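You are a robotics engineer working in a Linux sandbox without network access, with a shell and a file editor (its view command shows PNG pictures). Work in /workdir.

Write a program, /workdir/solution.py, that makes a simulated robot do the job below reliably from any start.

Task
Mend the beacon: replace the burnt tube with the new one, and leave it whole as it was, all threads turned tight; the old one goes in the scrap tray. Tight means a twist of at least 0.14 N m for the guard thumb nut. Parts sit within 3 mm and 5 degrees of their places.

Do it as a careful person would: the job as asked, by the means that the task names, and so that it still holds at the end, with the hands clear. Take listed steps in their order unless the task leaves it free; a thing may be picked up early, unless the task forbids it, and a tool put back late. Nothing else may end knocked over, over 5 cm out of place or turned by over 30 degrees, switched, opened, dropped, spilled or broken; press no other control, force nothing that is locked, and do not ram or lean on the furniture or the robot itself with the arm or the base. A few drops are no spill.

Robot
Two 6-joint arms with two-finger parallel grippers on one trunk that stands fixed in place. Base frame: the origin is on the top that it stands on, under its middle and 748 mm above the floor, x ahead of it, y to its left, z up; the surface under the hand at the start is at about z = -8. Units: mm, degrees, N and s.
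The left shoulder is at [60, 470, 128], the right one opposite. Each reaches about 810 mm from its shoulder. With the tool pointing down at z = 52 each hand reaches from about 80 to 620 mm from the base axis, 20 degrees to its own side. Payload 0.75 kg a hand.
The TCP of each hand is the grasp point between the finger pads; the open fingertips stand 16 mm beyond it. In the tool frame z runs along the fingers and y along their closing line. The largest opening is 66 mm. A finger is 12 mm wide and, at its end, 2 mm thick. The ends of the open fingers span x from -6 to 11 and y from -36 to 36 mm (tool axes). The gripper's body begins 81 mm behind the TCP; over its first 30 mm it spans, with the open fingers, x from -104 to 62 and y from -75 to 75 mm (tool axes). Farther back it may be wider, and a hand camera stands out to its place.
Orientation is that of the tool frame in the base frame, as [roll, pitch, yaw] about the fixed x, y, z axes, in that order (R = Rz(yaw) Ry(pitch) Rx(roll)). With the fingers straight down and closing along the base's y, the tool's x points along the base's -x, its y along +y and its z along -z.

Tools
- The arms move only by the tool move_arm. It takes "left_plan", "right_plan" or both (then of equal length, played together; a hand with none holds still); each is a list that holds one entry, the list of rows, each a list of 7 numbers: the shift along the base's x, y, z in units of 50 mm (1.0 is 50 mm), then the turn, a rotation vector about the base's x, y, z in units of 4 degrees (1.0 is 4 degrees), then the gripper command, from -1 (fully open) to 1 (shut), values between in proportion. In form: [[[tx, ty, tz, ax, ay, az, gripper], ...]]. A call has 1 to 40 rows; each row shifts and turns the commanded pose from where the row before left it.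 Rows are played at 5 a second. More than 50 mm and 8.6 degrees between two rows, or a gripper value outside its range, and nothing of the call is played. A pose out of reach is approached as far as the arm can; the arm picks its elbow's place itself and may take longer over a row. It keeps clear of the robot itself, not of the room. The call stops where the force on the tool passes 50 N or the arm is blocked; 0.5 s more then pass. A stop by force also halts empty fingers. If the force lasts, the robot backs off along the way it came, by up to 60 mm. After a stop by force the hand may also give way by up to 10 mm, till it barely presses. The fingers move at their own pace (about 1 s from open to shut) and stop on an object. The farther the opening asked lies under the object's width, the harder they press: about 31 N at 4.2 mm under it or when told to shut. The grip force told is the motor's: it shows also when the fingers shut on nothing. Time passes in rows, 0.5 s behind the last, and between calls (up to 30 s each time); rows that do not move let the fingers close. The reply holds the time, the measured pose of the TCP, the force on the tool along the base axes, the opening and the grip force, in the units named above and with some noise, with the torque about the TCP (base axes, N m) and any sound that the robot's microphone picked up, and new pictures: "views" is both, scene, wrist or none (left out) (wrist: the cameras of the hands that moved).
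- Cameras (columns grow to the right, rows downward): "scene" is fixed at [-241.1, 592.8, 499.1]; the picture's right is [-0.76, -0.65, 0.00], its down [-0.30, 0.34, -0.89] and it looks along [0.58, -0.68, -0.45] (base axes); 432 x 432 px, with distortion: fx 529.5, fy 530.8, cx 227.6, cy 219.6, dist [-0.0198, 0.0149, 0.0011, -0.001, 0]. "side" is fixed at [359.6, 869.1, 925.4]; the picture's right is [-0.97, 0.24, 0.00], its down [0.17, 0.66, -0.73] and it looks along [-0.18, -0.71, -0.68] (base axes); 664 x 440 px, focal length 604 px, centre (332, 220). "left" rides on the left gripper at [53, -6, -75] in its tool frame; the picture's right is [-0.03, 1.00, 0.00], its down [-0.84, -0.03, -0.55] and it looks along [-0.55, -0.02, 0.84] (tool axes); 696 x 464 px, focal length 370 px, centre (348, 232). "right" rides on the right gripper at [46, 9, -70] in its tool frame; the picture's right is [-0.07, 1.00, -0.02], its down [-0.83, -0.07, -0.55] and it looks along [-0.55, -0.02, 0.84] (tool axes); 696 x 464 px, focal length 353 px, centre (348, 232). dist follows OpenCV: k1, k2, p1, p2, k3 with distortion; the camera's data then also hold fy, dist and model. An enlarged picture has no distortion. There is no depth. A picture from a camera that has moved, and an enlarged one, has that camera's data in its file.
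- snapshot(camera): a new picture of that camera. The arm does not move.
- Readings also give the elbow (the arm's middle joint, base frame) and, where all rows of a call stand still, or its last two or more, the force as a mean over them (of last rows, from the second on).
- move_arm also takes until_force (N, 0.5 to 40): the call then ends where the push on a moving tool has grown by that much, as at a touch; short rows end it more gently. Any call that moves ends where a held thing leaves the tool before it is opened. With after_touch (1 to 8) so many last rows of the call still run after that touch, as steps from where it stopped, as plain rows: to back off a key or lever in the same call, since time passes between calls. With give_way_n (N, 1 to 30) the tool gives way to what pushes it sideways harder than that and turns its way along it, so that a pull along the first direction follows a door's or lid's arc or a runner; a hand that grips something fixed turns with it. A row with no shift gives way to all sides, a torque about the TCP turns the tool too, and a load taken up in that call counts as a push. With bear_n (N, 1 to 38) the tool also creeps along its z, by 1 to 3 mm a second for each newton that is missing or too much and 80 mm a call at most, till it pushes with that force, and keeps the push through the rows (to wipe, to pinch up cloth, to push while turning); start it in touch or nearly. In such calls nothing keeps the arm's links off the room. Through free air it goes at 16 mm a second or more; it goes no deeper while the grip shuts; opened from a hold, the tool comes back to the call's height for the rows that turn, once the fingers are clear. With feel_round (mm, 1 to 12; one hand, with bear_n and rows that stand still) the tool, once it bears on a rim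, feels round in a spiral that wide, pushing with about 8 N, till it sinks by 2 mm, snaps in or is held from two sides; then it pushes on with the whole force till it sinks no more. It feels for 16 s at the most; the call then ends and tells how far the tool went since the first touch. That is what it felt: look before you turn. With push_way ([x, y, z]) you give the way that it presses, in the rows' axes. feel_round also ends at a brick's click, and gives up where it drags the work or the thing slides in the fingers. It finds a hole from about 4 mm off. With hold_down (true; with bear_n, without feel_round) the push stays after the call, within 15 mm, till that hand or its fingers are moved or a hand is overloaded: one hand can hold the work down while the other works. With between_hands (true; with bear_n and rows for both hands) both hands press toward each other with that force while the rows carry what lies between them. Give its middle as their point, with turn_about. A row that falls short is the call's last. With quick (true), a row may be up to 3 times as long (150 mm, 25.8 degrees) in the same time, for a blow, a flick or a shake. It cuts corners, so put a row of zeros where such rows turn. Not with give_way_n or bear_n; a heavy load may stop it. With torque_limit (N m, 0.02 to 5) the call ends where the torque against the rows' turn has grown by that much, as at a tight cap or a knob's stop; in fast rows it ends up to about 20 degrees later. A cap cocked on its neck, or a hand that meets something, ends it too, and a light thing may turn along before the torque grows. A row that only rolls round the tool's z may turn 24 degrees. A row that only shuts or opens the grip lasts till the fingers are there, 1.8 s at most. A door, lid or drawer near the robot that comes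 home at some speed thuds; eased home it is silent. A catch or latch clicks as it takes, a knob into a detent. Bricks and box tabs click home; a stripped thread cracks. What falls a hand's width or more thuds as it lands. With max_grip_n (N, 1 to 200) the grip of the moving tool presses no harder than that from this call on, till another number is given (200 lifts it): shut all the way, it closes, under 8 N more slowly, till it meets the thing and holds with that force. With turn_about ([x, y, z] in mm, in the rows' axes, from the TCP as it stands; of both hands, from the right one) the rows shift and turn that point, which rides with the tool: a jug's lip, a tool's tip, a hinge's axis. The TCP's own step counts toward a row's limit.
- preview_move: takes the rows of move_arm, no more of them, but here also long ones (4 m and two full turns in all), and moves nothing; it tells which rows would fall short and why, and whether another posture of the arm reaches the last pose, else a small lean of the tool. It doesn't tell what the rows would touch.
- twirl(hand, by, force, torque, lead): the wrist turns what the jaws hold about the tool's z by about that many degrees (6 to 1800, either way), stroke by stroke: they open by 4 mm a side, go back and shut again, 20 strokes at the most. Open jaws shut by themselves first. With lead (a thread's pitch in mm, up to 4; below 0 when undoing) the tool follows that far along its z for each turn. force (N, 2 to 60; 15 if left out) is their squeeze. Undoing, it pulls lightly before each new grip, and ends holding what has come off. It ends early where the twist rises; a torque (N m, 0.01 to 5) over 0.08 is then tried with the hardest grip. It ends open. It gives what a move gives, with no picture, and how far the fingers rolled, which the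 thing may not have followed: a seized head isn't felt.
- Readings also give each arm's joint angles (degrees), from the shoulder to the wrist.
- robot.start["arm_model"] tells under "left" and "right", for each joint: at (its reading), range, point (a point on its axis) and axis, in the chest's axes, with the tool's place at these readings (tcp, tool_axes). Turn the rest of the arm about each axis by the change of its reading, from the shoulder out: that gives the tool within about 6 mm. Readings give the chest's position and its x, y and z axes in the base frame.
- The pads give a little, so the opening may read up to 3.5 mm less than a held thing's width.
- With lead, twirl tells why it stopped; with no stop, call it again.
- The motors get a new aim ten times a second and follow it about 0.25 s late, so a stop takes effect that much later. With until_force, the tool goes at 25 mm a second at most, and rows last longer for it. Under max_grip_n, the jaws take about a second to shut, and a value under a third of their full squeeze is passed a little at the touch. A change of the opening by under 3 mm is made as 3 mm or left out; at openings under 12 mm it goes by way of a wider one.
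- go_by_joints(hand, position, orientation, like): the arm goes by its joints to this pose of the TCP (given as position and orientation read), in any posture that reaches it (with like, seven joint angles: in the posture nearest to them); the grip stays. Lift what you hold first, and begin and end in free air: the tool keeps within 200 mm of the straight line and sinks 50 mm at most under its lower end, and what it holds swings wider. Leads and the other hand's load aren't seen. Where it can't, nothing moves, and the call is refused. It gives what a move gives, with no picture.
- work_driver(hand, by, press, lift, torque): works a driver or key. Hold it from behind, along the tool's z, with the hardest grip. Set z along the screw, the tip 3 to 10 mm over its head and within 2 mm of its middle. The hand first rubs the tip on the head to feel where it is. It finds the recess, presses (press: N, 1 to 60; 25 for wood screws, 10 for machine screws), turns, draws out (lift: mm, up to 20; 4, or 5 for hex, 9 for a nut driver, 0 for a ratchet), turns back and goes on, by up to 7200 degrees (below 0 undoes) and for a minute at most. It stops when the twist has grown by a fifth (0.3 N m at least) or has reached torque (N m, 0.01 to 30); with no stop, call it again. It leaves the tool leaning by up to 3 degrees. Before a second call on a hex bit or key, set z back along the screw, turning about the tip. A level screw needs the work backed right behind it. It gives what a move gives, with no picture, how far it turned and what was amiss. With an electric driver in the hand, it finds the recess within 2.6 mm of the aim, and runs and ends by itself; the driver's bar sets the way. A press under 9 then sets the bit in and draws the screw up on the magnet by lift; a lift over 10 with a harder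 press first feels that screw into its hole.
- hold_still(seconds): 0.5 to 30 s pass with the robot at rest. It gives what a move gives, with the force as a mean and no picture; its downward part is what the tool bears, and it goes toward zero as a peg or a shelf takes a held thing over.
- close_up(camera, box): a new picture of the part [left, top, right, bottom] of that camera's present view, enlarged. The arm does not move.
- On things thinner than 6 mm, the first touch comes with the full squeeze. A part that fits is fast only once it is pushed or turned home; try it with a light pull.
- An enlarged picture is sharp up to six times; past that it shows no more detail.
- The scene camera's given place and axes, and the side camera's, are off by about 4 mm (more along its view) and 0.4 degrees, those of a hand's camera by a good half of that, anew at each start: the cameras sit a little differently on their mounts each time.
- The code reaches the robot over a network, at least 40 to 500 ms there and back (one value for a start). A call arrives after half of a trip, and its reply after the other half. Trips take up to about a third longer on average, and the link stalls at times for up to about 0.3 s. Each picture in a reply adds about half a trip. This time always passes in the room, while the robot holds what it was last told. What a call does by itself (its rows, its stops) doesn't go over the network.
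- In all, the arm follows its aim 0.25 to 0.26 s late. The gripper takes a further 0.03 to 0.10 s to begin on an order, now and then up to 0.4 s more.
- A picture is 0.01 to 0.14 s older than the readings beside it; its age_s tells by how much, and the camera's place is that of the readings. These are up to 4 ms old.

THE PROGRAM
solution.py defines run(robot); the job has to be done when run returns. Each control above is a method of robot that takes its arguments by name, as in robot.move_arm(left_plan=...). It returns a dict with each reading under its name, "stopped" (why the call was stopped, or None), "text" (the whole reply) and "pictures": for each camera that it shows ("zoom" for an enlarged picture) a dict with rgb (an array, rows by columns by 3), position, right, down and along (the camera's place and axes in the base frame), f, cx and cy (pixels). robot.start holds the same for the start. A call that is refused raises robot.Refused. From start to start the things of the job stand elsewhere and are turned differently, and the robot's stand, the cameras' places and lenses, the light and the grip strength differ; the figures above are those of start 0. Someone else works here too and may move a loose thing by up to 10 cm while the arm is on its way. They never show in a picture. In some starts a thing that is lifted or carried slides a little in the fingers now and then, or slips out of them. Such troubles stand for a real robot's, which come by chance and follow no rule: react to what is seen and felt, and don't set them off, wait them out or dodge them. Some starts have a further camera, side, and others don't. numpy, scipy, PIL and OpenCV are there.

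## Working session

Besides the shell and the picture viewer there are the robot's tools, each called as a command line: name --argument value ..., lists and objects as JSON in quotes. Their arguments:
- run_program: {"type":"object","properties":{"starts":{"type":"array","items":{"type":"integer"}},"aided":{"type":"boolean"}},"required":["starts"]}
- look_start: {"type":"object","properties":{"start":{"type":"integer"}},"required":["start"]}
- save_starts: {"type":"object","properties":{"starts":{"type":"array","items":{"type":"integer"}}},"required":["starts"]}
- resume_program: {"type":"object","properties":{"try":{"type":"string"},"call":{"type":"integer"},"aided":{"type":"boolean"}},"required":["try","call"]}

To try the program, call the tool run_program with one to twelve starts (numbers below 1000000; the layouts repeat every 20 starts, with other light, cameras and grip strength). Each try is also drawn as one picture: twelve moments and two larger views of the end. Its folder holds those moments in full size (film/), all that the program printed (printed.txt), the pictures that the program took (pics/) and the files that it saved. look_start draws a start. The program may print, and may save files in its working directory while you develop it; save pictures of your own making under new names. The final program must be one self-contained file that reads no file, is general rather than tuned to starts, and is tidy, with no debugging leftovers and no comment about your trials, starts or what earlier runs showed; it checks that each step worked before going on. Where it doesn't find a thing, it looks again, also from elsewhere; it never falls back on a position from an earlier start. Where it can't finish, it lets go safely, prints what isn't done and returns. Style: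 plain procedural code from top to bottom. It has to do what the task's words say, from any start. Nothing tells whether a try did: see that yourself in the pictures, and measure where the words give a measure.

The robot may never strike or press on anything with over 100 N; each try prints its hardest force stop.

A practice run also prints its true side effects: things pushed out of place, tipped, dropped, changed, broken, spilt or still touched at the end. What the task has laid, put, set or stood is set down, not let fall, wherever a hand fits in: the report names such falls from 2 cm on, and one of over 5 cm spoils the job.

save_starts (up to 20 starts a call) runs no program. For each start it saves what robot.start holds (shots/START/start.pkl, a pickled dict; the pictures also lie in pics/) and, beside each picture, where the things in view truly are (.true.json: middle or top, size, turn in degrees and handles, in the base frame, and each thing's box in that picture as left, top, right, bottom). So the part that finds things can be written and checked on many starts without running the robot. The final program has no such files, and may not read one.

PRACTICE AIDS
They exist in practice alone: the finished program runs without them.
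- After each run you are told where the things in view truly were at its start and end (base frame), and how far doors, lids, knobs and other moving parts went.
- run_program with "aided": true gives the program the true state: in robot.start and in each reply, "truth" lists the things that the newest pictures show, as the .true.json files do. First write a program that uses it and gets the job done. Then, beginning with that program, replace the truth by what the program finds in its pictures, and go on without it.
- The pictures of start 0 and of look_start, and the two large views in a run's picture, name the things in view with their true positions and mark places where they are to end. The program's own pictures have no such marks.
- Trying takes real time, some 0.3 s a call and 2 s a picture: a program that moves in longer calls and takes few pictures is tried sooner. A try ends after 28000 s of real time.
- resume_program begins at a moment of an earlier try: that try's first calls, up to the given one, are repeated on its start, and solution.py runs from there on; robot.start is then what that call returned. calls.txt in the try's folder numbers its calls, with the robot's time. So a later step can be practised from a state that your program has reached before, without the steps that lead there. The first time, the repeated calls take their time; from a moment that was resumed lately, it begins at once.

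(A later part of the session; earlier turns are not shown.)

```bash
cd /workdir && cat src/p6* src/p7* src/p8*
```

```text
# -------------------------------------------------------------- thumb nuts

STROKE = 40  # as far as the fingers can turn beside the guard
THREAD = 5.2  # how far a nut rises from tight to free
NUTS = {"first nut": STUDS[0], "second nut": STUDS[1]}


def nut_pose(nut):
    """The hand's pose on a nut, leaning a little away from the guard."""
    outward = heading(nut["R"][:, 0] * S["stud"])
    R = leaning(4.5, outward) @ down(outward + S["camera side"])
    return to_world(nut, UP * (GRIPS["nut"][0] + 4)) - R @ [0.3, 0, 12], R


def choose_stance(x):
    """Choose the hand for the nut at x, and whether its camera is to be outside or over the guard."""
    heights, efforts = height_map(but=["base"]), {}
    for side in (0, 180):
        S.update({"stud": x, "camera side": side})
        p, R = nut_pose(seated("nut", x))
        poses = [(p + UP * 50, R), (p, R @ yawed(25)), (p, R @ yawed(-25))]
        for hand in HANDS:
            wound = max(0, abs(joints_for(hand, p, R)[5]) + 25 - JOINT_HIGH[5])
            efforts[hand, side] = 3 * (hand != S["main"]) + side / 45 + wound + sum(
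                strain(hand, *pair) + crowding(heights, *pair, 30) for pair in poses)
    hand, S["camera side"] = min(efforts, key=efforts.get)
    return hand


def sight_nut(hand):
    """See where the nut is on its stud now. The base's place follows it."""
    view, base = look(hand), S["base"]
    nut = search(view, [dict(S["nut"], R=base["R"])], [12, 12, 0], [3, 3, 1.5, 0, 0, 0])
    if nut["match"] < 0.45:
        raise Slipped
    stud = np.array([S["stud"], 0, 0])
    block = dict(base, p=np.r_[nut["p"][:2], base["p"][2]], shape=([solid(BLOCK["points"] - stud)], []))
    cage = dict(base, shape=([lathe([(39, 0), (39, 75)])], []))
    block = search(view, spun(block, range(-12, 13, 3)), [0, 0, 0], [0.7, 0.7, 0.7, 0, 0, 3], [nut, cage])
    R = block["R"] if block["match"] > 0.4 else base["R"]
    S["base"] = S["things"]["base"] = dict(base, p=np.r_[nut["p"][:2], base["p"][2]] - R @ stud * S["size"], R=R)
    S["nut"] = dict(nut, R=R)


def reach_nut(hand, nut):
    """Bring the fingers down from over the guard to either side of a nut, and feel its width."""
    take_turn(hand, gap_for("nut"))
    S["nut"] = dict(nut, R=S["base"]["R"])
    p, R = nut_pose(S["nut"])
    move(hand, p + UP * 60 + unit((p - S["base"]["p"]) * [1, 1, 0]) * 8, R)
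    settle(hand, p + UP * 20, R, 2, 3)
    sight_nut(hand)
    if lower(hand, *nut_pose(S["nut"]), 7) > 3:
        raise Slipped
    grip(hand, 0)
    if not holds(hand, "nut"):
        raise Slipped
    S["light grip"] = opening(hand) - 0.6
    grip(hand, gap_for("nut"))


def centre_on_nut(hand, roll):
    """Centre the open fingers on the nut, rolled."""
    take_turn(hand, gap_for("nut"))
    sight_nut(hand)
    p, R = nut_pose(S["nut"])
    settle(hand, p, R @ yawed(roll), 1.2, 3)
    ease(hand)


def strokes(hand, way, count):
    """Quick strokes, so lightly gripped that the fingers slip before they would turn the base."""
    half = S["aim"][hand][1][:, 2] * way * STROKE / 2
    there = [row(hand, rotation=half * share, width=S["light grip"]) for share in (1, 1, 0)]
    back = [row(hand, rotation=-half * share) for share in (1, 1, 0)]
    stopped = play(hand, (there + back) * count, max_grip_n=200, quick=True, torque_limit=0.1)
    if stopped:
        centre_on_nut(hand, -way * STROKE / 2)
    return stopped or ""


def spin(hand, way):
    """Turn the nut on (way 1) or off (way -1) until it gets no farther; give how far it has come in all."""
    heights, rounds, stopped = S["nut heights"], 0, ""
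    centre_on_nut(hand, -way * STROKE / 2)  # heights compare well only when seen from one side
    for _ in range(20):
        centre_on_nut(hand, -way * STROKE / 2)
        heights.append(S["nut"]["p"][2])
        gone = way * (heights[0] - heights[-1])
        span = 1 if gone > THREAD - 0.8 else 2
        if "torque" in stopped or rounds >= span and way * (heights[-1 - span] - heights[-1]) < 0.4 * span:
            break
        stopped = strokes(hand, way, 6) or strokes(hand, way, 6)
        rounds = 0 if stopped else rounds + 1
    return gone


def wrench(hand, way, torque=0.6):
    """One slow stroke, bearing down so that the base stays put; tell whether the torque was reached."""
    centre_on_nut(hand, -way * STROKE / 2)
    grip(hand, 0)
    press(hand, *pose(hand), -UP * 10)
    stopped = play(hand, [row(hand, rotation=S["aim"][hand][1][:, 2] * way * STROKE / 16)] * 16, torque_limit=torque)
    if not stopped:
        ease(hand)
    grip(hand, gap_for("nut"))
    return "torque" in (stopped or "")


def base_stayed(view, rise):
    """Tell that the base has not come up with the nut."""
    base, held, x = S["base"], [carried(view["hand"])], S["stud"]
    tipped = base["R"] @ turn([0, -np.sign(x) * np.degrees(rise / 140), 0])
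    lifted = dict(base, p=base["p"] + UP * rise * 80 / 140, R=tipped)
    return search(view, spun(base, (-4, 0, 4)), [6, 6, 0], [3, 3, 0.3, 0, 0, 3], held)["match"] > max(
        0.35, search(view, [lifted], [6, 6, 0], [3, 3, 0.3, 0.3, 0.3, 3], held)["match"])


def lift_nut(hand, name):
    """Try with a light pull whether the nut comes off."""
    for way, count in ((1, 1), (-1, 2)):  # a turn back frees a nut that binds at the thread's end
        centre_on_nut(hand, -way * STROKE / 2)
        strokes(hand, way, count)
    centre_on_nut(hand, 0)
    grip(hand, 0, GRIPS["nut"][2])
    begin_hold(hand, name, S["nut"])
    p, R = pose(hand)
    if lower(hand, p + UP * 16, R, 4, UP) < 2 and base_stayed(look(hand), 16):
        return True
    lower(hand, p, R)
    ease(hand)
    del S["held"][hand]
    return False


def turn_off(hand, name, nut):
    """Unscrew a nut until it rises no more and lift it off; tell whether that worked."""
    reach_nut(hand, nut)
    set_fitted([part for part in S["fitted"] if part != ("nut", S["stud"])])
    risen = 0
    for attempt in range(6):
        if risen < 2.2:
            wrench(hand, -1)
        risen = spin(hand, -1)
        if risen < 2.2 and attempt < 2:
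            S["light grip"] -= 0.4
        elif lift_nut(hand, name):
            return True
    let_go(hand, S["nut"])
    return False


def turn_tight(hand, nut):
    """Run a nut down its thread and tighten it; tell whether it is down and tight."""
    reach_nut(hand, nut)
    for _ in range(6):
        run_down = spin(hand, 1) > THREAD - 1.7
        stiff = any(wrench(hand, 1, torque) for torque in (0.24, 0.24, 0.17))
        tight = run_down and stiff and wrench(hand, 1, 0.17)
        if tight:
            break
        if stiff and not run_down:  # it is cocked
            wrench(hand, -1)
            wrench(hand, -1)
        S["light grip"] -= 0.4
    let_go(hand, S["nut"])
    return tight


def unscrew(name):
    S["nut heights"] = []
    take_off(choose_stance(NUTS[name]), name, NUTS[name], nut_pose, turn_off)


def screw_on(name):
    x = NUTS[name]
    for _ in range(4):
        hand = choose_stance(x)
        if name in S["things"]:
            put_on(hand, name, x, nut_pose)
            S["nut heights"] = []
        nut = sight_on_beacon(hand, "nut", x, nut_pose)
        try:
            if not nut:
                set_fitted(S["fitted"][:-1])
                S["things"][name] = resting("nut", seated("nut", x)["p"])[0]
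            elif turn_tight(hand, nut):
                return
        except Slipped:
            let_go(hand, S["nut"])
    raise RuntimeError(f"the {name} could not be turned tight")

# --------------------------------------------------------------- the tubes

def side_grip(t, skew, camera, sideways=0):
    """The hand's pose on a tube that is not upright. skew: between the fingers and its axis."""
    coil = heading(t["R"][:, 2])
    R = turn(t["R"][:, 2] * sideways) @ leaning(tilt(t["R"]) - skew, coil) @ down(coil + camera)
    along = 12 + 0.2 * max(0, skew - 77 + 8 * (camera == 0))
    return to_world(t, UP * along) - R @ (TIP - [0, 0, 3.5]), R


def side_grips(name, hands):
    """Ways to take a tube that is not upright, the best first: cost, hand, pose."""
    t, heights, ways = S["things"][name], height_map(but=[name]), []
    for skew in (45, 55, 70, 80, 90) if tilt(t["R"]) > 60 else (0, 17, 35):
        for camera in (180, 0):
            for sideways in (0, 20, -20):
                p, R = side_grip(t, skew, camera, sideways)
                for hand in hands:
                    cost = crowding(heights, p, R, gap_for("tube")) + strain(hand, p, R) + strain(hand, p + UP * 50, R)
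                    cost += 1.5 * (skew > (55 if camera else 45)) + abs(tilt(t["R"]) - skew) / 100 + abs(sideways) / 40
                    ways.append((cost + 0.3 * (camera == 0) + 0.3 * (hand != S["main"]), hand, p, R))
    return sorted(ways, key=lambda way: way[0])


def pick_up_tube(name, hands):
    """Lift a tube that is not upright; give the hand that has it, or None."""
    t = S["things"][name]
    _, hand, p, R = side_grips(name, hands)[0]
    take_turn(hand, gap_for("tube"))
    travel(hand, p + UP * 45, R)
    view = look(hand)
    seen = see(view, t) or fit([view], t, sigma_for(t))
    if seen["match"] < 0.35 or not close_on(hand, name, seen, p + seen["p"] - t["p"], R):
        return None
    rise(hand, 25, 10)
    measure_hold(hand, look(hand))
    return hand


def standing_place(hand):
    """Where and how the hand can stand the tube that it holds, or else lay it ready for that."""
    heights = height_map()
    room = distance_from((heights > 0) | (GRID[..., 0] < 20) | (S["ceiling"] < 80))
    cost = 0.3 * norm(GRID - S["base"]["p"]) - 4 * np.minimum(room, 70) + 1e4 * (room < 35)
    for arm in {hand, S["main"]}:
        cost += 0.5 * abs(norm((GRID - SHOULDER[arm])[..., :2]) - 370)
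    back = -S["held"][hand]["R"][2]  # towards the wrist, in the tube's frame
    best = (np.inf, None)
    for angle, height in RESTS["tube"][1::-1]:
        for i in np.argsort(cost[::4, ::4], axis=None)[:100] if angle or back[2] > 0.45 else ():
            place = GRID[::4, ::4].reshape(-1, 3)[i] + UP * (table_height() + height * S["size"])
            spent = cost[::4, ::4].flat[i] + 50 * strain(S["main"], place + UP * 90, down(180)) + angle
            for towards in range(0, 360, 20) if spent < best[0] else ():
                t = thing("tube", place, leaning(-angle, towards) @ yawed(towards - heading(back)))
                uses = [(hand, *pose_to_put(hand, t))] + [(S["main"], *side_grip(t, 55, 180))] * (angle > 0)
                trouble = sum(strain(arm, p, R) + strain(arm, p + UP * 60, R) for arm, p, R in uses)
                if spent + 50 * trouble < best[0]:
                    trouble += sum(crowding(heights, p, R, gap_for("tube")) for _, p, R in uses)
                    swing = abs(joints_for(*uses[0]) - joints(hand))[3:].sum()
                    best = min(best, (spent + 50 * trouble + 0.1 * swing, t), key=lambda pair: pair[0])
    return best[1]


def stand_tube():
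    """Stand the new tube on its pins."""
    for _ in range(10):
        upright = tilt(S["things"]["new tube"]["R"]) < 10
        t = find(S["main"] if upright else side_grips("new tube", HANDS)[0][1], "new tube")
        if tilt(t["R"]) < 10:
            return t
        try:
            hand = pick_up_tube("new tube", HANDS)
            if hand:
                set_down(hand, standing_place(hand))
        except Slipped:
            continue
    raise RuntimeError("the new tube could not be stood up")


def ready_tube():
    """Have the new tube stand, and look at it from all sides until its stripe shows."""
    hand = S["main"]
    for offset in (0, 20, -20):
        t = stand_tube()
        for yaw in heading(SHOULDER[hand] - t["p"]) + offset + np.array([0, 70, 140, -70, -140]):
            R = down(yaw)
            places = [t["p"] + UP * 115 + R[:, 0] * out for out in (75, 45, 15)]
            travel(hand, min(places, key=lambda p: strain(hand, p, R) + crowding(height_map(), p, R, 66)), R)
            view = look(hand)
            seen = see(view, t)
            if seen and by_stripe(view, seen):
                S["things"]["new tube"] = by_stripe(view, seen)
                return
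    raise RuntimeError("the new tube's stripe was not found")


def pulling_pose(hand, towards):
    """The left hand astride the burnt tube or the right one on it, leaning towards a heading."""
    if hand == "left":
        R = down(towards + 180, -50)
        return S["base"]["p"] + yawed(towards)[:, 0] * 8 + UP * 3 - R @ [-1.7, 0, 16], R
    R = down(towards + 180, -42)
    return to_world(S["base"], UP * 11.5) - R @ (TIP - [0, 0, 3.5]), R


def plan_pull():
    """The headings towards which the two hands lean, nearly opposite to one another."""
    heights, costs = height_map(but=["base"]), {}
    for hand in HANDS:
        for towards in range(-180, 180, 5):
            p, R = pulling_pose(hand, towards)
            q = joints_for(hand, p, R)
            off_axis = abs(wrap(2 * (towards - heading(S["base"]["R"][:, 0])))) / 2
            costs[hand, towards] = (strain(hand, p, R) + strain(hand, p + UP * 60, R) + crowding(heights, p, R, 56)
                                    + 6 * abs(np.sin(np.radians(q[3:5])).prod())
                                    + 15 * (hand == "left" and 26 < off_axis < 68))  # a finger would meet a stud
    pairs = [(a, wrap(a + apart)) for a in range(-180, 180, 5) for apart in range(155, 206, 5)]
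    best = min(pairs, key=lambda ab: costs["left", ab[0]] + costs["right", ab[1]] - abs(wrap(ab[0] - ab[1])) / 15)
    return dict(zip(HANDS, best))


def keep_clear(p, R, width):
    """Keep tall things from being parked where a hand will be."""
    points = hand_points(p, R, width)
    ceiling = np.full(GRID.shape[:2], 999.0)
    np.minimum.at(ceiling, tuple(cells(points).T), points[:, 2] - table_height())
    S["ceiling"] = np.minimum(S["ceiling"], ndimage.minimum_filter(ceiling, 9))


def bear_on_base(towards):
    """Hold the base down with the left hand."""
    take_turn("left", 62 * S["size"])
    approach_base("left", *pulling_pose("left", towards))
    p, R = pulling_pose("left", towards)
    settle("left", p + UP * 25, R, 2, 3)
    follow_base(look("left"))
    p, R = pulling_pose("left", towards)
    lower("left", p - UP * 3, R)
    for force in (8, 16, 24):
        press("left", p + UP * miss("left", p, R)[2], R, -UP * force)
    return pose("left")


def grip_burnt_tube(towards):
    p, R = pulling_pose("right", towards)
    grip("right", gap_for("tube"))
    travel("right", p - R[:, 2] * 130, R)
    for distance in (45, 18):
        settle("right", p - R[:, 2] * distance, R, 2, 3)
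        follow_base(look("right"), [fingers(*pose("left"), opening("left"))])
        p, R = pulling_pose("right", towards)
    lower("right", p, R, 5, R[:, 2])
    grip("right", 0)
    return pose("right")


def pull_tube():
    """One hand holds the base down while the other pulls the burnt tube ever harder; tell whether it came."""
    towards = plan_pull()
    touch = bear_on_base(towards["left"])
    hold = grip_burnt_tube(towards["right"])
    back = yawed(towards["right"])[:, 0]
    S["heard"] = ""
    for force in range(4, 42, 3):
        stopped = press("right", *hold, (UP + 0.2 * back) * force)
        free = miss("right", *hold)[2] - miss("left", *touch)[2] > 16
        if free or stopped:
            break
    ease("right")
    out = "pop" in S["heard"] or free and holds("right", "tube")
    if out:
        set_fitted([])
    else:
        grip("right", gap_for("tube"))
    move("right", pose("right")[0] + UP * 30 + back * 90, hold[1])
    ease("left")
    rise("left", 70)
    go_home("left")
    if out:
        begin_hold("right", "burnt tube", seated("tube"), hold)
    return out


def scrap_tube():
    """Pull the burnt tube and lay it in the tray, until the tray's floor shows it."""
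    if not any(pull_tube() for _ in range(3)):
        raise RuntimeError("the burnt tube could not be pulled")
    for _ in range(5):
        try:
            if "right" not in S["held"]:
                find("right", "burnt tube")
                if not pick_up_tube("burnt tube", ["right"]):
                    continue
            measure_hold("right", find_tray("right"))
            set_down("right", place_in_tray("right"))
        except Slipped:
            rise("right", 30)
        take_turn("right", 66)
        view, tray = find_tray("right"), S["things"]["tray"]
        floor = project(view, to_world(tray, box(range(-50, 51, 4), range(-34, 35, 4), (16,))))
        if sample(redness(view), floor).mean() < 0.94:
            S["things"].pop("burnt tube", None)
            return
    raise RuntimeError("the burnt tube is not in the tray")


def find_tray(hand):
    for outlook in outlooks(hand, S["things"]["tray"]["p"], 330):
        travel(hand, *outlook)
        view = look(hand)
        tray = sight_tray([view])
        if tray:
            S["things"]["tray"] = tray
            return view
    raise RuntimeError("the scrap tray was not found")


def place_in_tray(hand):
    """How the hand can rest the tube that it holds on the tray's floor."""
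    heights, back = height_map(but=["tray"]), -S["held"][hand]["R"][2]
    angle, height = min(RESTS["tube"], key=lambda rest: abs(rest[0] - np.degrees(np.arccos(back[2]))))
    places = []
    for towards in range(0, 360, 15):
        place = S["things"]["tray"]["p"] + yawed(towards) @ [15, 0, height * S["size"] + 4]
        places.append(thing("tube", place, leaning(-angle, towards) @ yawed(towards - heading(back))))

    def effort(t):
        p, R = pose_to_put(hand, t)
        swing = abs(joints_for(hand, p, R) - joints(hand))[3:].sum()
        return strain(hand, p, R) + strain(hand, p + UP * 60, R) + crowding(heights, p, R, 40) + swing / 200

    return min(places, key=effort)


def by_stripe(view, t):
    """The tube, turned so that its -y is at its red stripe; None if the view does not show that."""
    outward = hoop(1, 0, count=120)
    points = to_world(t, 11.84 * outward + UP * np.array([8, 11, 14])[:, None, None])
    pixels = project(view, points)
    visible = outward @ unit(to_local(t, view["C"]) * [1, 1, 0]) > 0.45
    visible &= in_view(view, pixels[1]) & ~hidden(view["fingers"], points[1], view["C"], 0.7)
    if visible.sum() < 12:
        return None
    red = sample(hues(view), pixels)[:, visible, 0].mean(0)
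    red = np.maximum(red - np.median(red) - 0.25, 0)
    if red.sum() < 0.6:
        return None
    return dict(t, R=t["R"] @ yawed(heading(red @ outward[visible]) + 90))


def push_home(hand):
    """Push the tube into its socket until it snaps in; if it binds, let it right itself and grip it anew."""
    for _ in range(3):
        grip(hand, 0)
        for force in range(8, 41, 4):
            snapped = "snap" in S["heard"]
            p, R = pose_to_put(hand, seated("tube"))
            if press(hand, p + UP * miss(hand, p, R)[2], R, -UP * force) or snapped:
                break
        ease(hand)
        measure_hold(hand, look(hand))
        t = dict(seated("tube"), p=carried(hand)["p"])
        if "snap" in S["heard"] or t["p"][2] < S["base"]["p"][2] + 1:
            return
        del S["held"][hand]
        grip(hand, gap_for("tube"))
        settle(hand, *pose_to_take(t))
        begin_hold(hand, "new tube", t)
    let_go(hand, t)
    raise RuntimeError("the new tube did not snap into its socket")


# ----------------------------------------------------------------- the job

COVERS = ("ring", "lens", "dome", "guard")


def look_round():
    views = take_bearings()
    tube, tray = sight_tube(views), sight_tray(views)
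    if not (tube and tray):
        views += survey(60)
        tube, tray = sight_tube(views), sight_tray(views)
    if not (tube and tray):
        raise RuntimeError("the new tube or the scrap tray was not found")
    S["things"].update({"new tube": tube, "tray": tray})
    carve(views)
    for hand, towards in plan_pull().items():
        keep_clear(*pulling_pose(hand, towards), 56)


def uncover(name):
    take_off(S["main"], name)


def refit(name):
    put_on(S["main"], name)


def job():
    steps = [("find the parts", look_round), ("stand the new tube ready", stand_tube)]
    steps += [(f"take off the {name}", unscrew, name) for name in NUTS]
    steps += [(f"take off the {name}", uncover, name) for name in COVERS[::-1]]
    steps += [("put the burnt tube in the tray", scrap_tube)]
    steps += [(f"put on the {name}", refit, name) for name in ("new tube", *COVERS)]
    steps += [(f"turn the {name} tight", screw_on, name) for name in NUTS]
    return steps


def withdraw():
    """Set down whatever is still held and take both hands away."""
    for hand in sorted(HANDS, key=lambda hand: hand not in S["held"]) if "fixed" in S else ():
        try:
            if hand in S["held"]:
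                set_down(hand, standing_place(hand) if S["held"][hand]["kind"] == "tube" else parking_place(hand))
            go_home(hand)
        except (RuntimeError, Slipped, S["robot"].Refused):
            print(f"The {hand} hand could not be put away.")


def work(steps):
    for i, (_, step, *arguments) in enumerate(steps):
        try:
            step(*arguments)
        except (RuntimeError, S["robot"].Refused) as trouble:
            print(f"Stopped: {trouble}. Not done: " + "; ".join(left[0] for left in steps[i:]))
            break
    withdraw()


def run(robot):
    S.clear()
    S.update({"robot": robot, "now": robot.start, "size": 1.0, "things": {}, "held": {}, "heard": "",
              "table hue": {}, "ceiling": np.full(GRID.shape[:2], 999.0),
              "errors": {hand: np.zeros(15) for hand in HANDS},
              "play": dict.fromkeys(HANDS, PLAY), "width": dict.fromkeys(HANDS, 66),
              "fitted": [(kind, 0) for kind in ("tube", *COVERS)] + [("nut", x) for x in STUDS]})
    S["aim"] = {hand: (read_pose(hand)[0] + UP * 6, down(180)) for hand in HANDS}
    work(job())
```

```bash
cd /workdir && cat dev/wrap.py dev/build.py dev/lib.py dev/ov.py dev/lg.py dev/ed.py; ls runs/034_start10 | head -30
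```

```text
# ======== development wrapper (not part of the final program)
import pickle as _pk, copy as _cp, traceback as _tb, time as _tm
np.set_printoptions(precision=2, suppress=True, linewidth=200)
_LOG=[]; _VIEWS=[]; _FITS=[]; _STATES={}; _N=[RESUME_AT]; _TRUTH={}
_call0,_look0,_fit0,_search0=call,look,fit,search
def _small(S): return {k:v for k,v in S.items() if k not in('robot','now','views','finger views')}
def _snap(x): return {k:_snap(v) for k,v in x.items()} if isinstance(x,dict) else x
_T0=_tm.time()
def call(control,**k):
    if _tm.time()-_T0>3600 or S['now']['t']>3300: raise KeyError('dev time cap')
    _STATES.setdefault(_N[0],_snap(_small(S)))
    r=_call0(control,**k); _N[0]+=1
    _LOG.append((_N[0],control,k,{a:b for a,b in S['now'].items() if a not in('pictures','arm_model')}))
    if r.get('heard') or r['stopped']: say('  !',r.get('heard',''),(r['stopped'] or '')[:70],[S['now'][h+'_ft_torque'][2] for h in HANDS])
    for t in r.get('truth',[]): _TRUTH[t['name']]=t
    _LOG[-1][3]['lead']=_cp.deepcopy(S.get('play')); _LOG[-1][3]['goal']=_GOAL.pop() if _GOAL else None
    return r
_GOAL=[]; _move0=move
def move(hand,p,R,step=30):
    _GOAL[:]=[(np.array(p,float),R)]; return _move0(hand,p,R,step)
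def look(hand):
    v=_look0(hand); v['id']=len(_VIEWS); v['n']=_N[0]
    _VIEWS.append({**{k:x for k,x in v.items() if k!='image'},'png':cv2.imencode('.png',S['now']['pictures'][hand]['rgb'])[1],'width':opening(hand),'truth':S['now'].get('truth')})
    return v
_depth=[0]
def _note(views,t,others):
    if not _depth[0]:
        who=[f.name for f in _tb.extract_stack()[:-2]][-3:]
        for v in views: _FITS.append(dict(view=v.get('id'),n=v.get('n'),kind=t.get('kind'),p=t['p'],R=t['R'],size=t['size'],match=t['match'],who=who,C=v['C'],VR=v['R'],px=project(v,edges(v,t,[*others,v['fingers']])[:,:3]).astype(np.float32)))
def fit(views,t,sigma,others=(),**k):
    r=_fit0(views,t,sigma,others,**k); _note(views,r,others); return r
def search(view,g,span,sigma,others=(),tries=4):
    _depth[0]+=1
    try: r=_search0(view,g,span,sigma,others,tries)
    finally: _depth[0]-=1
    _note([view],r,others); return r
_OUT=open('say.txt','w')
def say(*a): print('[%d %.0fs]'%(_N[0],S['now']['t']),*a,file=_OUT,flush=True)
def show(h,tag=''):
    r=S['now']; say(tag,pose(h)[0],'F',r[h+'_ft_force'],r[h+'_ft_torque'],'w',r[h+'_width'],r[h+'_grasp_force'],r['stopped'] or '')
def tr(*names):
    r=call('snapshot',camera='scene')
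    for t in r.get('truth',[]):
        if not names or any(n in t['name'] for n in names): print('      T',t['name'],t.get('centre'),t['yaw'],t.get('tilt'),t.get('foot_top_z'))
def szoom(p,half=40,cam='scene'):
    c=call('snapshot',camera=cam)['pictures'][cam]; d=np.array(p)-c['position']; u=np.array([d@c['right'],d@c['down']])/(d@c['along'])*c['f']+[c['cx'],c['cy']]
    call('close_up',camera=cam,box=[int(x) for x in(u[0]-half,u[1]-half,u[0]+half,u[1]+half)])
def mark(tag=''):
    _STATES[_N[0]]=_snap(_small(S)); say('MARK',tag)
def _brief(x):
    if isinstance(x,dict) and 'p' in x: return '<%s %s yaw %.1f tilt %.1f m %.2f>'%(x.get('kind'),x['p'].round(1),heading(x['R'][:,0]),tilt(x['R']),x.get('match',-1))
    if isinstance(x,dict): return '{..}'
    if isinstance(x,np.ndarray): return str(x.round(2)) if x.ndim==1 and x.size<16 else 'A'
    if isinstance(x,(list,tuple)): return '('+' '.join(_brief(y) for y in x[:3])+')'
    if isinstance(x,float): return '%.2f'%x
    return str(x)
def _trace(name,marks):
    f=globals()[name]
    def g(*a,**k):
        if marks: mark(name+_brief(a))
        r=f(*a,**k); say(' '*2+name+_brief(a),'->',_brief(r)); return r
    globals()[name]=g
for _n in TRACE.split():
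    if _n.strip('*') in globals(): _trace(_n.strip('*'),_n.endswith('*'))
_run0=globals().get('run')
def run(robot):
    t0=_tm.time()
    try:
        if RESUME_STATE:
            import base64,zlib
            S.update(_pk.loads(zlib.decompress(base64.b64decode(RESUME_STATE)))); S['robot']=robot; S['now']=robot.start; S['things']['base']=S['base']
        (globals().get('experiment') or _run0)(robot)
    except Exception: print(_tb.format_exc())
    mark('end'); print('real',_tm.time()-t0,'cpu',_tm.process_time())
    _pk.dump(dict(log=_LOG,views=_VIEWS,fits=_FITS,states=_STATES),open('log.pkl','wb'))
"""build.py [final] | [exp.py] [TRY CALL]"""
import sys,glob,pickle,base64,zlib
a=sys.argv[1:]
src=''.join(open(f).read() for f in sorted(glob.glob('/workdir/src/p*.py')))
if a[:1]!=['final']:
    exp=open(a.pop(0)).read() if a and a[0].endswith('.py') else ''
    st,at='',0
    if a:
        at=int(a[1]); st=pickle.load(open(f'/workdir/runs/{a[0]}/log.pkl','rb'))['states'][int(a[2]) if a[2:] else at]; st=base64.b64encode(zlib.compress(st if isinstance(st,bytes) else pickle.dumps(st))).decode()
    src+=f'\nRESUME_AT={at}\nRESUME_STATE="{st}"\nTRACE={open("/workdir/dev/trace.txt").read()!r}\n'+exp+open('/workdir/dev/wrap.py').read()
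open('/workdir/solution.py','w').write(src.rstrip()+'\n'); compile(src,'solution.py','exec'); print(len(src.split('\n')),'lines')
import glob,pickle,sys,time,json
exec(''.join(open(f).read() for f in sorted(glob.glob('/workdir/src/p*.py'))))
np.set_printoptions(precision=2,suppress=True,linewidth=200)
class V(dict):
    def __missing__(s,k):
        if k=='rgb': return cv2.imdecode(s['png'],1)
        if k=='image': s[k]=cv2.GaussianBlur(s['rgb'].astype(np.float32),(0,0),.8); return s[k]
        raise KeyError(k)
def load(run,at=None):
    D=pickle.load(open(glob.glob(f'/workdir/runs/{run}/log.pkl')[0],'rb'))
    st=D['states'][max(k for k in D['states'] if at is None or k<=at)]; S.clear(); S.update(pickle.loads(st) if isinstance(st,bytes) else st)
    D['views']=[aim_camera(V(v),S['errors'][v['hand']]) for v in D['views']]
    S['now']=[l for l in D['log'] if at is None or l[0]<=max(at,D['log'][0][0])][-1][3]
    return D
def draw(v,Es,k=2,cols=((0,255,0),(255,0,255),(0,255,255))*9):
    im=cv2.resize(v['rgb'],None,fx=k,fy=k,interpolation=cv2.INTER_CUBIC if k>1 else cv2.INTER_AREA)
    for E,col in zip(Es,cols):
        for u in (E if E.shape[1]==2 else project(v,E[:,:3])):
            if abs(u).max()<5000: cv2.circle(im,tuple(np.round(((u+.5)*k-.5)*16).astype(int)),12 if k>1 else 6,col,-1,cv2.LINE_AA,4)
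    return im[:,:,::-1].copy()
def label(im,s): cv2.putText(im,s,(3,14),0,.45,(0,0,0),3); cv2.putText(im,s,(3,14),0,.45,(0,255,255),1); return im
def tile(ims,n,f='/workdir/dev/t.png'):
    ims=list(ims)+[0*ims[0]]*(-len(ims)%n); cv2.imwrite(f,np.vstack([np.hstack(ims[i:i+n]) for i in range(0,len(ims),n)]))
"""ov.py RUN [from to] [filter]  : tile views with their fits -> dev/t.png (env K scale, N columns, CROP)"""
import os
exec(open('/workdir/dev/lib.py').read())
a=sys.argv[1:]
D=load(a[0]+'*' if len(a[0])<4 else a[0])
lo,hi=(int(a[1]),int(a[2])) if len(a)>2 else (0,10**6)
flt=a[3] if len(a)>3 else ''
K=float(os.environ.get('K',.7)); ims=[]
for v in D['views']:
    if not lo<=v['n']<=hi: continue
    fs=[f for f in D['fits'] if f['view']==v['id']]
    if flt and not any(flt in ' '.join(f['who']) for f in fs): continue
    im=draw(v,[] if os.environ.get('RAW') else [f['px'] for f in fs[-3:]],K)
    if os.environ.get('CROP'):
        c=[int(float(x)*K) for x in os.environ['CROP'].split(',')]; im=im[c[1]:c[3],c[0]:c[2]].copy()
    ims.append(label(im,'%d %s '%(v['n'],v['hand'][0])+' '.join('%s:%.2f'%(f['kind'],f['match']) for f in fs[-3:])))
ims=ims[::int(os.environ.get('STEP',1))]
print(len(ims)); tile(ims,min(len(ims),int(os.environ.get('N',3))))
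"""lg.py RUN from to : per-call poses"""
exec(open('/workdir/dev/lib.py').read())
a=sys.argv[1:]; D=load(a[0]); lo,hi=int(a[1]),int(a[2])
for n,c,k,r in D['log']:
    if lo<=n<=hi and c!='snapshot':
      S['now']=r
      for h in HANDS:
        if h+'_plan' in k or k.get('hand')==h:
            rows=np.array(k[h+'_plan'][0]) if h+'_plan' in k else np.zeros((1,7)); p,R=pose(h)
            print(n,h[0],'r%d'%len(rows),'d',(rows[:,:3].sum(0)*50).round(1),'tip',(p+R@TIP).round(1),'miss',(p+R@TIP-r['goal'][0]-r['goal'][1]@TIP).round(1) if r.get('goal') else '-','q',joints(h).round(0),'F',r[h+'_ft_force'],'T',r[h+'_ft_torque'][2],'w',r[h+'_width'],r[h+'_grasp_force'],r['stopped'] or '', r['lead'][h].round(1).ravel() if len(a)>3 else '')
"""helpers to edit src by function name"""
import re,glob
def _find(name):
    for f in sorted(glob.glob('/workdir/src/p*.py')):
        s=open(f).read(); m=re.search(r'^def %s\(.*?(?=^\S|\Z)'%name,s.replace('\ndef %s('%name,'\ndef %s('%name),flags=re.S|re.M)
        if m: return f,s,m
    raise KeyError(name)
def put(text,after=None):
    """replace each def in text (or insert it after the previous one / `after`)"""
    for block in re.split(r'\n\n\n(?=def )',text.strip('\n')):
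        name=re.match(r'def (\w+)',block)[1]
        try:
            f,s,m=_find(name); tail=m[0][len(m[0].rstrip('\n')):]; s=s[:m.start()]+block+tail+s[m.end():]
        except KeyError:
            f,s,m=_find(after); e=m.start()+len(m[0].rstrip('\n')); s=s[:e]+'\n\n\n'+block+s[e:]
        open(f,'w').write(s); after=name
def drop(*names):
    for name in names:
        f,s,m=_find(name); s=s[:m.start()]+s[m.end():]; open(f,'w').write(s.rstrip('\n')+'\n')
def sub(a,b):
    hits=[f for f in glob.glob('/workdir/src/p*.py') if a in open(f).read()]
    assert len(hits)==1 and open(hits[0]).read().count(a)==1,(a,hits)
    s=open(hits[0]).read(); open(hits[0],'w').write(s.replace(a,b))
calls.txt
film
film.png
log.pkl
pics
printed.txt
say.txt
solution.py
```

```bash
cd /workdir && for s in 7 11 12 19; do echo == $s; grep -v '^\[[0-9]* [0-9]*s\]   !' runs/034_start$s/say.txt | tail -14 | cut -c1-200; done; cat dev/trace.txt; cat dev/ms.py
```

```text
== 7
[698 1096s] MARK put_on(left dome)
[724 1123s]   sink(left [152.31  11.04  90.51] A) -> False
[737 1134s]   sink(left [152.19  11.23  90.34] A) -> False
[752 1148s]   sink(left [153.08  11.12  89.98] A) -> True
[764 1159s]   sink(left [151.97  10.63  90.37] A) -> True
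[770 1166s]   sight_on_beacon(left dome 0) -> <dome [147.8  11.9  29. ] yaw -91.8 tilt 0.1 m 0.92>
[770 1166s]   put_on(left dome) -> None
[770 1166s] MARK put_on(left guard)
[800 1200s]   sink(left [152.2   10.98 126.49] A) -> True
[829 1227s]   sink(left [151.96  10.89 127.38] A) -> True
[837 1238s]   find_base(left) -> None
[841 1248s]   find_base(left) -> None
[845 1258s]   find_base(left) -> None
[846 1265s] MARK end
== 11
[643 1006s]   sight_on_beacon(left lens 0) -> <lens [194.9 173.1  28.7] yaw -35.9 tilt 0.6 m 0.80>
[643 1006s]   put_on(left lens) -> None
[643 1006s] MARK put_on(left dome)
[677 1042s]   sink(left [196.67 176.41  88.91] A) -> True
[693 1057s]   sink(left [196.78 176.48  88.88] A) -> True
[699 1064s]   sight_on_beacon(left dome 0) -> <dome [195.4 173.1  28.5] yaw -36.0 tilt 0.3 m 0.94>
[699 1064s]   put_on(left dome) -> None
[699 1064s] MARK put_on(left guard)
[731 1099s]   sink(left [196.4  175.88 127.47] A) -> True
[749 1116s]   sink(left [196.17 175.31 127.74] A) -> True
[757 1127s]   find_base(left) -> None
[761 1140s]   find_base(left) -> None
[765 1153s]   find_base(left) -> None
[766 1159s] MARK end
== 12
[673 925s]   sight_on_beacon(left lens 0) -> <lens [240.3 196.6  25.8] yaw -97.7 tilt 0.6 m 0.91>
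[673 925s]   put_on(left lens) -> None
[673 925s] MARK put_on(left dome)
[702 951s]   sink(left [243.62 196.16  85.91] A) -> True
[719 964s]   sink(left [244.22 196.35  85.46] A) -> True
[725 969s]   sight_on_beacon(left dome 0) -> <dome [241.2 196.9  25.9] yaw -97.7 tilt 0.4 m 0.83>
[725 969s]   put_on(left dome) -> None
[725 969s] MARK put_on(left guard)
[755 996s]   sink(left [242.31 196.23 123.74] A) -> True
[778 1013s]   sink(left [242.37 196.79 123.49] A) -> True
[786 1022s]   find_base(left) -> None
[792 1035s]   find_base(left) -> None
[798 1048s]   find_base(left) -> None
[799 1054s] MARK end
== 19
[698 1041s]   sight_on_beacon(left lens 0) -> <lens [204.7  70.8  32. ] yaw -124.6 tilt 0.7 m 0.95>
[698 1041s]   put_on(left lens) -> None
[698 1041s] MARK put_on(left dome)
[730 1072s]   sink(left [207.73  68.43  91.2 ] A) -> True
[752 1091s]   sink(left [207.15  68.91  91.03] A) -> True
[758 1097s]   sight_on_beacon(left dome 0) -> <dome [207.6  69.2  32.5] yaw -124.6 tilt 0.4 m 0.81>
[758 1097s]   put_on(left dome) -> None
[758 1097s] MARK put_on(left guard)
[789 1127s]   sink(left [207.87  68.19 129.82] A) -> True
[811 1145s]   sink(left [208.18  68.6  130.32] A) -> True
[819 1154s]   find_base(left) -> None
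[823 1161s]   find_base(left) -> None
[827 1169s]   find_base(left) -> None
[828 1175s] MARK end
look_round* stand_tube* take_off* pull_tube* scrap_tube* put_on* screw_on* turn_tight* turn_off spin sight_on_beacon sink find lift_nut wrench push_home find_base choose_stance
"""ms.py RUNPREFIX: match statistics per caller and kind"""
exec(open('/workdir/dev/lib.py').read())
import collections,os
A=collections.defaultdict(list)
for r in sorted(glob.glob('/workdir/runs/%s_*'%sys.argv[1])):
    D=pickle.load(open(r+'/log.pkl','rb')); best={}
    for f in D['fits']:
        if f['n'] is None or f['n']<53 or f['who'][-1] in('scour','sight_tube','base_stayed'): continue
        st=D['states'].get(f['n'])
        if not st: continue
        k=(f['who'][-1],f['kind'])
        if k[0]=='follow_base': k+=(f['who'][-2],len(st['fitted']),'+'.join(t['kind'] for t in st['held'].values()))
        if k[1]=='tube': k+=(round(tilt(f['R'])/50),)
        best[f['n'],k]=max(best.get((f['n'],k),0),f['match'])
    for (n,k),m in best.items(): A[k].append((round(float(m),2),r.split('start')[1],n))
for k in sorted(A,key=str):
    v=sorted(A[k]); print(*k,'n',len(v),'med',v[len(v)//2][0],'low',' '.join('%.2f(%s:%d)'%x for x in v[:3]))
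```

```bash
cd /workdir && for s in 18 15; do echo == $s; head -40 runs/034_start$s/say.txt | cut -c1-200; done; cat dev/bt.py dev/ft.py
```

```text
== 18
[0 0s] MARK look_round()
[52 102s]   look_round() -> None
[52 102s] MARK stand_tube()
[54 116s]   find(left new tube) -> <tube [383.1  39.5  14.9] yaw 178.6 tilt 102.5 m 0.97>
[71 145s]   !  stopped in row 10 (left hand): the arm was blocked (hand on something  [0.03, 0.01]
[72 147s]   !  stopped in row 4 (left hand): the arm was blocked (forearm on somethin [-0.03, 0.04]
[73 148s]   !  stopped in row 4 (left hand): the arm was blocked (hand on something o [-0.03, 0.01]
[74 150s]   !  stopped in row 3 (left hand): the arm was blocked (hand on something o [-0.01, -0.04]
[122 277s]   find(left new tube) -> <tube [178.3 324.8  14.9] yaw 135.7 tilt 102.9 m 0.96>
[153 324s]   find(left new tube) -> <tube [361.9 269.7   6.5] yaw -160.4 tilt 0.1 m 0.91>
[153 324s]   stand_tube() -> <tube [361.9 269.7   6.5] yaw -160.4 tilt 0.1 m 0.91>
[153 324s]   choose_stance(60) -> right
[153 324s] MARK take_off(right first nut 60)
[157 334s]   sight_on_beacon(right nut 60) -> <nut [249.3  15.9  36.2] yaw -46.0 tilt 0.1 m 0.89>
[174 359s]   wrench(right -1) -> False
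[183 375s]   !  stopped in row 21 (right hand): the held thing left the tool; the comm [-0.07, -0.06]
[192 391s]   !  stopped in row 21 (right hand): the held thing left the tool; the comm [-0.05, -0.09]
[207 446s]   !  stopped in row 3 (right hand): the held thing left the tool; the comma [-0.03, -0.1]
[222 495s]   !  stopped in row 3 (right hand): the held thing left the tool; the comma [-0.02, -0.09]
[243 577s]   spin(right -1) -> 6.14
[260 601s]   lift_nut(right first nut) -> True
[260 601s]   turn_off(right first nut <nut [249.3  15.9  36.2] yaw -46.0 tilt 0.1 m 0.89>) -> True
[276 620s]   take_off(right first nut 60) -> None
[276 620s]   choose_stance(-60) -> left
[276 620s] MARK take_off(left second nut -60)
[280 630s]   sight_on_beacon(left nut -60) -> <nut [170.2  96.3  35.5] yaw -47.7 tilt 0.2 m 0.91>
[296 653s]   wrench(left -1) -> False
[319 735s]   !  stopped in row 9 (left hand): the held thing left the tool; the comman [0.02, 0.01]
[344 840s]   spin(left -1) -> 5.78
[364 866s]   lift_nut(left second nut) -> True
[364 866s]   turn_off(left second nut <nut [170.2  96.3  35.5] yaw -47.7 tilt 0.2 m 0.91>) -> True
[379 884s]   take_off(left second nut -60) -> None
[379 884s] MARK take_off(left guard)
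[383 892s]   sight_on_beacon(left guard 0) -> <guard [208.5  57.3  32.9] yaw -48.6 tilt 0.2 m 0.72>
[411 925s]   take_off(left guard) -> None
[411 925s] MARK take_off(left dome)
[414 930s]   sight_on_beacon(left dome 0) -> <dome [208.8  56.2  29. ] yaw -48.5 tilt 0.2 m 0.90>
[442 963s]   take_off(left dome) -> None
[442 963s] MARK take_off(left lens)
[445 967s]   sight_on_beacon(left lens 0) -> <lens [208.7  57.7  28.6] yaw -49.0 tilt 0.2 m 0.87>
== 15
[0 0s] MARK look_round()
[52 86s]   look_round() -> None
[52 86s] MARK stand_tube()
[104 218s]   find(left new tube) -> <tube [ 27.7 260.1  14.7] yaw 105.5 tilt 103.1 m 0.96>
[139 270s]   find(left new tube) -> <tube [ 79.6 -88.5   4. ] yaw -159.4 tilt 0.0 m 0.86>
[139 270s]   stand_tube() -> <tube [ 79.6 -88.5   4. ] yaw -159.4 tilt 0.0 m 0.86>
[139 270s]   choose_stance(60) -> right
[139 270s] MARK take_off(right first nut 60)
[144 282s]   sight_on_beacon(right nut 60) -> <nut [192.8  -7.   36.3] yaw -64.5 tilt 0.2 m 0.79>
[161 302s]   wrench(right -1) -> False
[181 376s]   !  stopped in row 3 (right hand): the held thing left the tool; the comma [0.0, 0.01]
[197 426s]   !  stopped in row 33 (right hand): the held thing left the tool; the comm [0.01, -0.14]
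[211 473s]   spin(right -1) -> 4.33
[220 484s]   !  stopped in row 3 (right hand): the held thing left the tool; the comma [0.0, 0.06]
[236 498s]   lift_nut(right first nut) -> True
[236 498s]   turn_off(right first nut <nut [192.8  -7.   36.3] yaw -64.5 tilt 0.2 m 0.79>) -> True
[252 514s]   take_off(right first nut 60) -> None
[252 514s]   choose_stance(-60) -> left
[252 514s] MARK take_off(left second nut -60)
[257 524s]   sight_on_beacon(left nut -60) -> <nut [141.9 100.   36. ] yaw -64.9 tilt 0.3 m 0.94>
[273 548s]   wrench(left -1) -> False
[310 674s]   spin(left -1) -> 4.34
[328 694s]   lift_nut(left second nut) -> True
[328 694s]   turn_off(left second nut <nut [141.9 100.   36. ] yaw -64.9 tilt 0.3 m 0.94>) -> True
[343 709s]   take_off(left second nut -60) -> None
[343 709s] MARK take_off(left guard)
[347 715s]   sight_on_beacon(left guard 0) -> <guard [167.2  47.9  32.4] yaw -65.6 tilt 0.7 m 0.75>
[379 749s]   take_off(left guard) -> None
[379 749s] MARK take_off(left dome)
[384 756s]   sight_on_beacon(left dome 0) -> <dome [167.1  47.5  27.6] yaw -65.2 tilt 0.5 m 0.93>
[419 789s]   take_off(left dome) -> None
[419 789s] MARK take_off(left lens)
[422 793s]   sight_on_beacon(left lens 0) -> <lens [167.   47.8  27.6] yaw -65.1 tilt 0.7 m 0.94>
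[451 821s]   take_off(left lens) -> None
[451 821s] MARK take_off(left ring)
[455 825s]   sight_on_beacon(left ring 0) -> <ring [167.3  47.2  30.8] yaw -65.1 tilt 0.4 m 0.72>
[486 856s]   take_off(left ring) -> None
[486 856s] MARK scrap_tube()
[486 856s] MARK pull_tube()
[527 905s]   ! pop  [0.19, -0.08]
"""bt.py RUN from to [min]: truth of base & nuts at each look, with nut fit"""
exec(open('/workdir/dev/lib.py').read())
a=sys.argv[1:]; D=load(a[0]); lo,hi=int(a[1]),int(a[2]); mn=float(a[3]) if a[3:] else -1
last=None
for v in D['views']:
    if not lo<=v['n']<=hi or not v.get('truth'): continue
    b=[t for t in v['truth'] if t['name']=='beacon base']
    if not b: continue
    cur=np.r_[b[0]['centre'][:2],b[0]['yaw']]
    d=cur-last if last is not None else cur*0
    fs=[f for f in D['fits'] if f['view']==v['id']]
    if abs(d).max()>mn or last is None:
        last=cur
        print(v['n'],v['hand'][0],cur,'d',d.round(1),'nuts',[(t['centre'],t['yaw']) for t in v['truth'] if 'nut' in t['name'] and fs and norm(np.array(t['centre'])-fs[0]['p'])<30],[(f['who'][-1],f['kind'],f['p'].round(1).tolist(),round(float(heading(f['R'][:,0]))),round(float(f['match']),2)) for f in fs[:2]])
"""ft.py RUN from to name,name : truth and fits at each look"""
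exec(open('/workdir/dev/lib.py').read())
a=sys.argv[1:]; D=load(a[0]); names=a[3].split(',')
for v in D['views']:
    if int(a[1])<=v['n']<=int(a[2]):
        fs=[f for f in D['fits'] if f['view']==v['id']]; tip=v['fingers']['p']
        print(v['n'],' '.join('%s%s y%d t%s'%(t['name'][-4:],[int(c) for c in t['centre']],t['yaw'],t.get('tilt')) for t in v['truth'] or [] if any(n in t['name'] for n in names) and norm((np.array(t['centre'])-tip)[:2])<90),'|',' '.join('%s%s y%.1f t%.1f m%.2f'%(f['kind'],f['p'].round(1).tolist(),heading(f['R'][:,0]),tilt(f['R']),f['match']) for f in fs[:4]))
```

```bash
cd /workdir && python dev/lg.py 034_start18 52 92 | cut -c1-330; K=.6 N=3 python dev/ov.py 034_start18 52 92
```

```text
52 r r5 d [  92.  -145.1   24.3] tip [ 307.2 -329.9  314.9] miss [0.5 0.1 0.9] q [ 30.   1.  70.   0. 109.  32.] F [-2.1, -0.8, -3.6] T -0.09 w 65.9 0.1  
53 l r14 d [  62.3 -322.6 -201.8] tip [385.1  62.3 110.1] miss [0.7 2.2 2.3] q [-51.  47.  45.   2.  89.  -0.] F [-6.4, 7.3, -1.1] T 0.08 w 65.9 0.0  
55 l r2 d [0. 0. 0.] tip [385.4  61.9 110.4] miss - q [-51.  47.  45.   2.  89.  -0.] F [-6.5, 7.4, -1.6] T 0.07 w 37.1 0.0  
56 l r18 d [  8.  -14.2 -64. ] tip [397.   37.2  51.4] miss [-0.3 -0.7 -1.9] q [-43.  50.  55. -23.  74. 143.] F [1.3, -0.8, 1.7] T 0.04 w 37.1 0.1  
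58 l r1 d [  0.7  -0.4 -12. ] tip [397.3  36.6  40.5] miss [ 0.3 -0.9  1. ] q [-43.  51.  56. -23.  72. 144.] F [1.0, -1.2, 2.4] T 0.01 w 37.1 0.2  
59 l r1 d [ -0.3   0.7 -12. ] tip [397.5  37.   28.7] miss [ 0.5 -0.4  0.3] q [-43.  51.  57. -23.  70. 145.] F [0.5, 0.1, 1.6] T 0.02 w 37.1 0.1  
60 l r1 d [ -0.6   0.2 -12. ] tip [396.   38.1  15.8] miss [-1.   0.6 -0.9] q [-43.  52.  58. -24.  69. 146.] F [0.9, -1.0, 1.8] T 0.04 w 37.1 0.0  
61 l r1 d [ 0.6 -1.6 -5. ] tip [396.6  38.6   8.7] miss [-0.4  1.1 -2.2] q [-43.  53.  58. -24.  68. 146.] F [-1.9, 3.4, 2.6] T 0.09 w 37.1 0.1  
62 l r1 d [-0.4 -1.6 -1. ] tip [397.7  37.2   8.7] miss [ 0.7 -0.3  0.9] q [-43.  53.  58. -24.  68. 146.] F [-1.6, 2.3, 1.4] T 0.01 w 37.1 0.0  
63 l r1 d [-2.1  0.7 -0.9] tip [396.5  37.7   7.2] miss [-0.5  0.2 -0.5] q [-43.  53.  59. -24.  68. 146.] F [2.4, -1.6, 1.4] T 0.02 w 37.1 0.0  
64 l r2 d [0. 0. 0.] tip [395.1  38.3   7.4] miss - q [-43.  53.  59. -24.  68. 147.] F [-3.6, 2.7, 3.0] T -0.05 w 20.9 17.7  
65 l r3 d [ 1.6 -0.6 34.7] tip [394.   40.2  23.7] miss [-1.   1.9 -8.7] q [-43.  52.  57. -23.  71. 145.] F [0.2, -0.7, -4.1] T 0.01 w 20.9 17.3  
67 l r4 d [-3.1  2.5 77. ] tip [393.2  41.  102.3] miss [-0.9  0.8  1.7] q [-43.  47.  50. -22.  82. 140.] F [0.1, 1.0, -4.3] T -0.05 w 20.9 17.4  
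68 l r18 d [-39.7 239.1 -11.7] tip [354.8 281.7 104.8] miss [ 1.9 -0.3  5. ] q [-28.   6. 108.  -7.  56.  36.] F [4.7, -3.4, -0.8] T -0.07 w 20.9 17.0  
69 l r4 d [ -5.   -2.5 -81.2] tip [352.6 281.7  29.3] miss [-0.3 -0.3 -0.3] q [-28.  13. 116. -10.  41.  39.] F [0.8, -0.1, 2.6] T 0.06 w 20.9 17.0  
71 l r27 d [  6.7  -4.  -29. ] tip [329.  249.5  49.6] miss [-22.4 -33.9  20. ] q [-18.  41.  86. -35.  95.  37.] F [4.2, -2.0, -2.4] T 0.03 w 20.9 17.2 stopped in row 10 (left hand): the arm was blocked (hand on something outside); the commanded pose is now the measured one 
72 l r19 d [ 17.2  25.7 -38. ] tip [326.3 243.   55.6] miss [-25.2 -40.4  14.5] q [-16.  49.  82. -42. 105.  39.] F [6.0, -1.6, -3.1] T -0.03 w 20.9 19.6 stopped in row 4 (left hand): the arm was blocked (forearm on something outside); the commanded pose is now the measured one 
73 l r17 d [ 18.3  31.  -30.9] tip [328.7 239.6  68.2] miss [-22.7 -43.8  16.9] q [-16.  55.  77. -48. 115.  40.] F [3.4, -1.3, -0.1] T -0.03 w 20.9 19.8 stopped in row 4 (left hand): the arm was blocked (hand on something outside); the commanded pose is now the measured one 
74 l r15 d [ 14.6  33.8 -28.6] tip [330.  238.7  77.6] miss [-21.4 -44.7  14.5] q [-16.  56.  76. -50. 118.  40.] F [2.3, -0.7, -1.1] T -0.01 w 20.5 19.6 stopped in row 3 (left hand): the arm was blocked (hand on something outside); the commanded pose is now the measured one 
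75 l r1 d [0. 0. 0.] tip [329.9 238.7  77.4] miss - q [-16.  56.  76. -50. 118.  40.] F [3.1, 0.3, -0.3] T 0.02 w 20.5 19.9  
76 l r2 d [0. 0. 0.] tip [329.8 239.   77.3] miss - q [-16.  56.  76. -50. 118.  40.] F [3.4, -1.2, -1.7] T -0.01 w 36.7 0.7  
77 l r2 d [-2.6  1.3 14.7] tip [327.4 240.   86.8] miss [-2.4  1.  -2.5] q [-16.  55.  77. -51. 119.  39.] F [5.1, -1.8, -4.2] T 0.0 w 36.7 0.1  
78 l r3 d [ 4.  -2.2 52.2] tip [330.  239.1 138.1] miss [0.3 0.1 0.6] q [-16.  49.  76. -53. 123.  33.] F [-0.3, 0.7, -3.5] T 0.01 w 36.7 0.5  
79 l r2 d [0. 0. 0.] tip [330.9 239.2 139.4] miss - q [-16.  49.  76. -53. 123.  33.] F [4.6, -0.7, -3.4] T -0.06 w 65.9 0.3  
80 l r14 d [-29.2  13.7 -20.7] tip [312.6 258.6 110.2] miss [ 0.6 -1.9  2.5] q [-40.  10. 101.   2.  71.  -0.] F [4.6, -3.3, 1.3] T -0.06 w 65.9 0.1  
82 l r6 d [-26.5  16.9 128.6] tip [284.9 276.7 234.9] miss [-1.5  1.9  1.9] q [-41.   0.  87.   2.  95.  -0.] F [0.3, 0.7, -2.7] T -0.07 w 65.9 0.0  
84 l r10 d [ 196.1  -83.  -129.1] tip [479.  191.7 107.6] miss [ 0.3 -0.9  0.3] q [-34.  43.  53.   2.  86.   0.] F [-8.4, 5.9, -2.0] T -0.07 w 65.9 0.0  
86 l r9 d [-207.9   17.5  121.7] tip [274.8 204.7 230.3] miss [ 1.9  0.8 -2.7] q [-51.   9.  79.   2.  95. -70.] F [4.6, -3.6, 1.5] T -0.11 w 65.9 0.0  
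88 l r9 d [ 136.1  -45.7 -121.3] tip [405.9 165.9 109.7] miss [-0.  -0.5  2.2] q [-41.  34.  68.   2.  80.  -0.] F [-5.3, 4.4, -0.9] T 0.11 w 65.9 0.1  
90 l r9 d [-61.9 136.8 123.3] tip [353.7 298.9 231.6] miss [-0.8  0.3 -1.4] q [-31.   8.  79.   2.  95.  70.] F [4.2, -2.9, 1.8] T 0.06 w 65.9 0.1  
92 l r11 d [-137.1 -221.2  -93. ] tip [208.5  84.9 139.4] miss [ 0.1 -1.3 -1.1] q [-69.  24.  77.   2.  81.   0.] F [-2.1, 6.8, -1.3] T -0.05 w 65.9 0.1  
10
```

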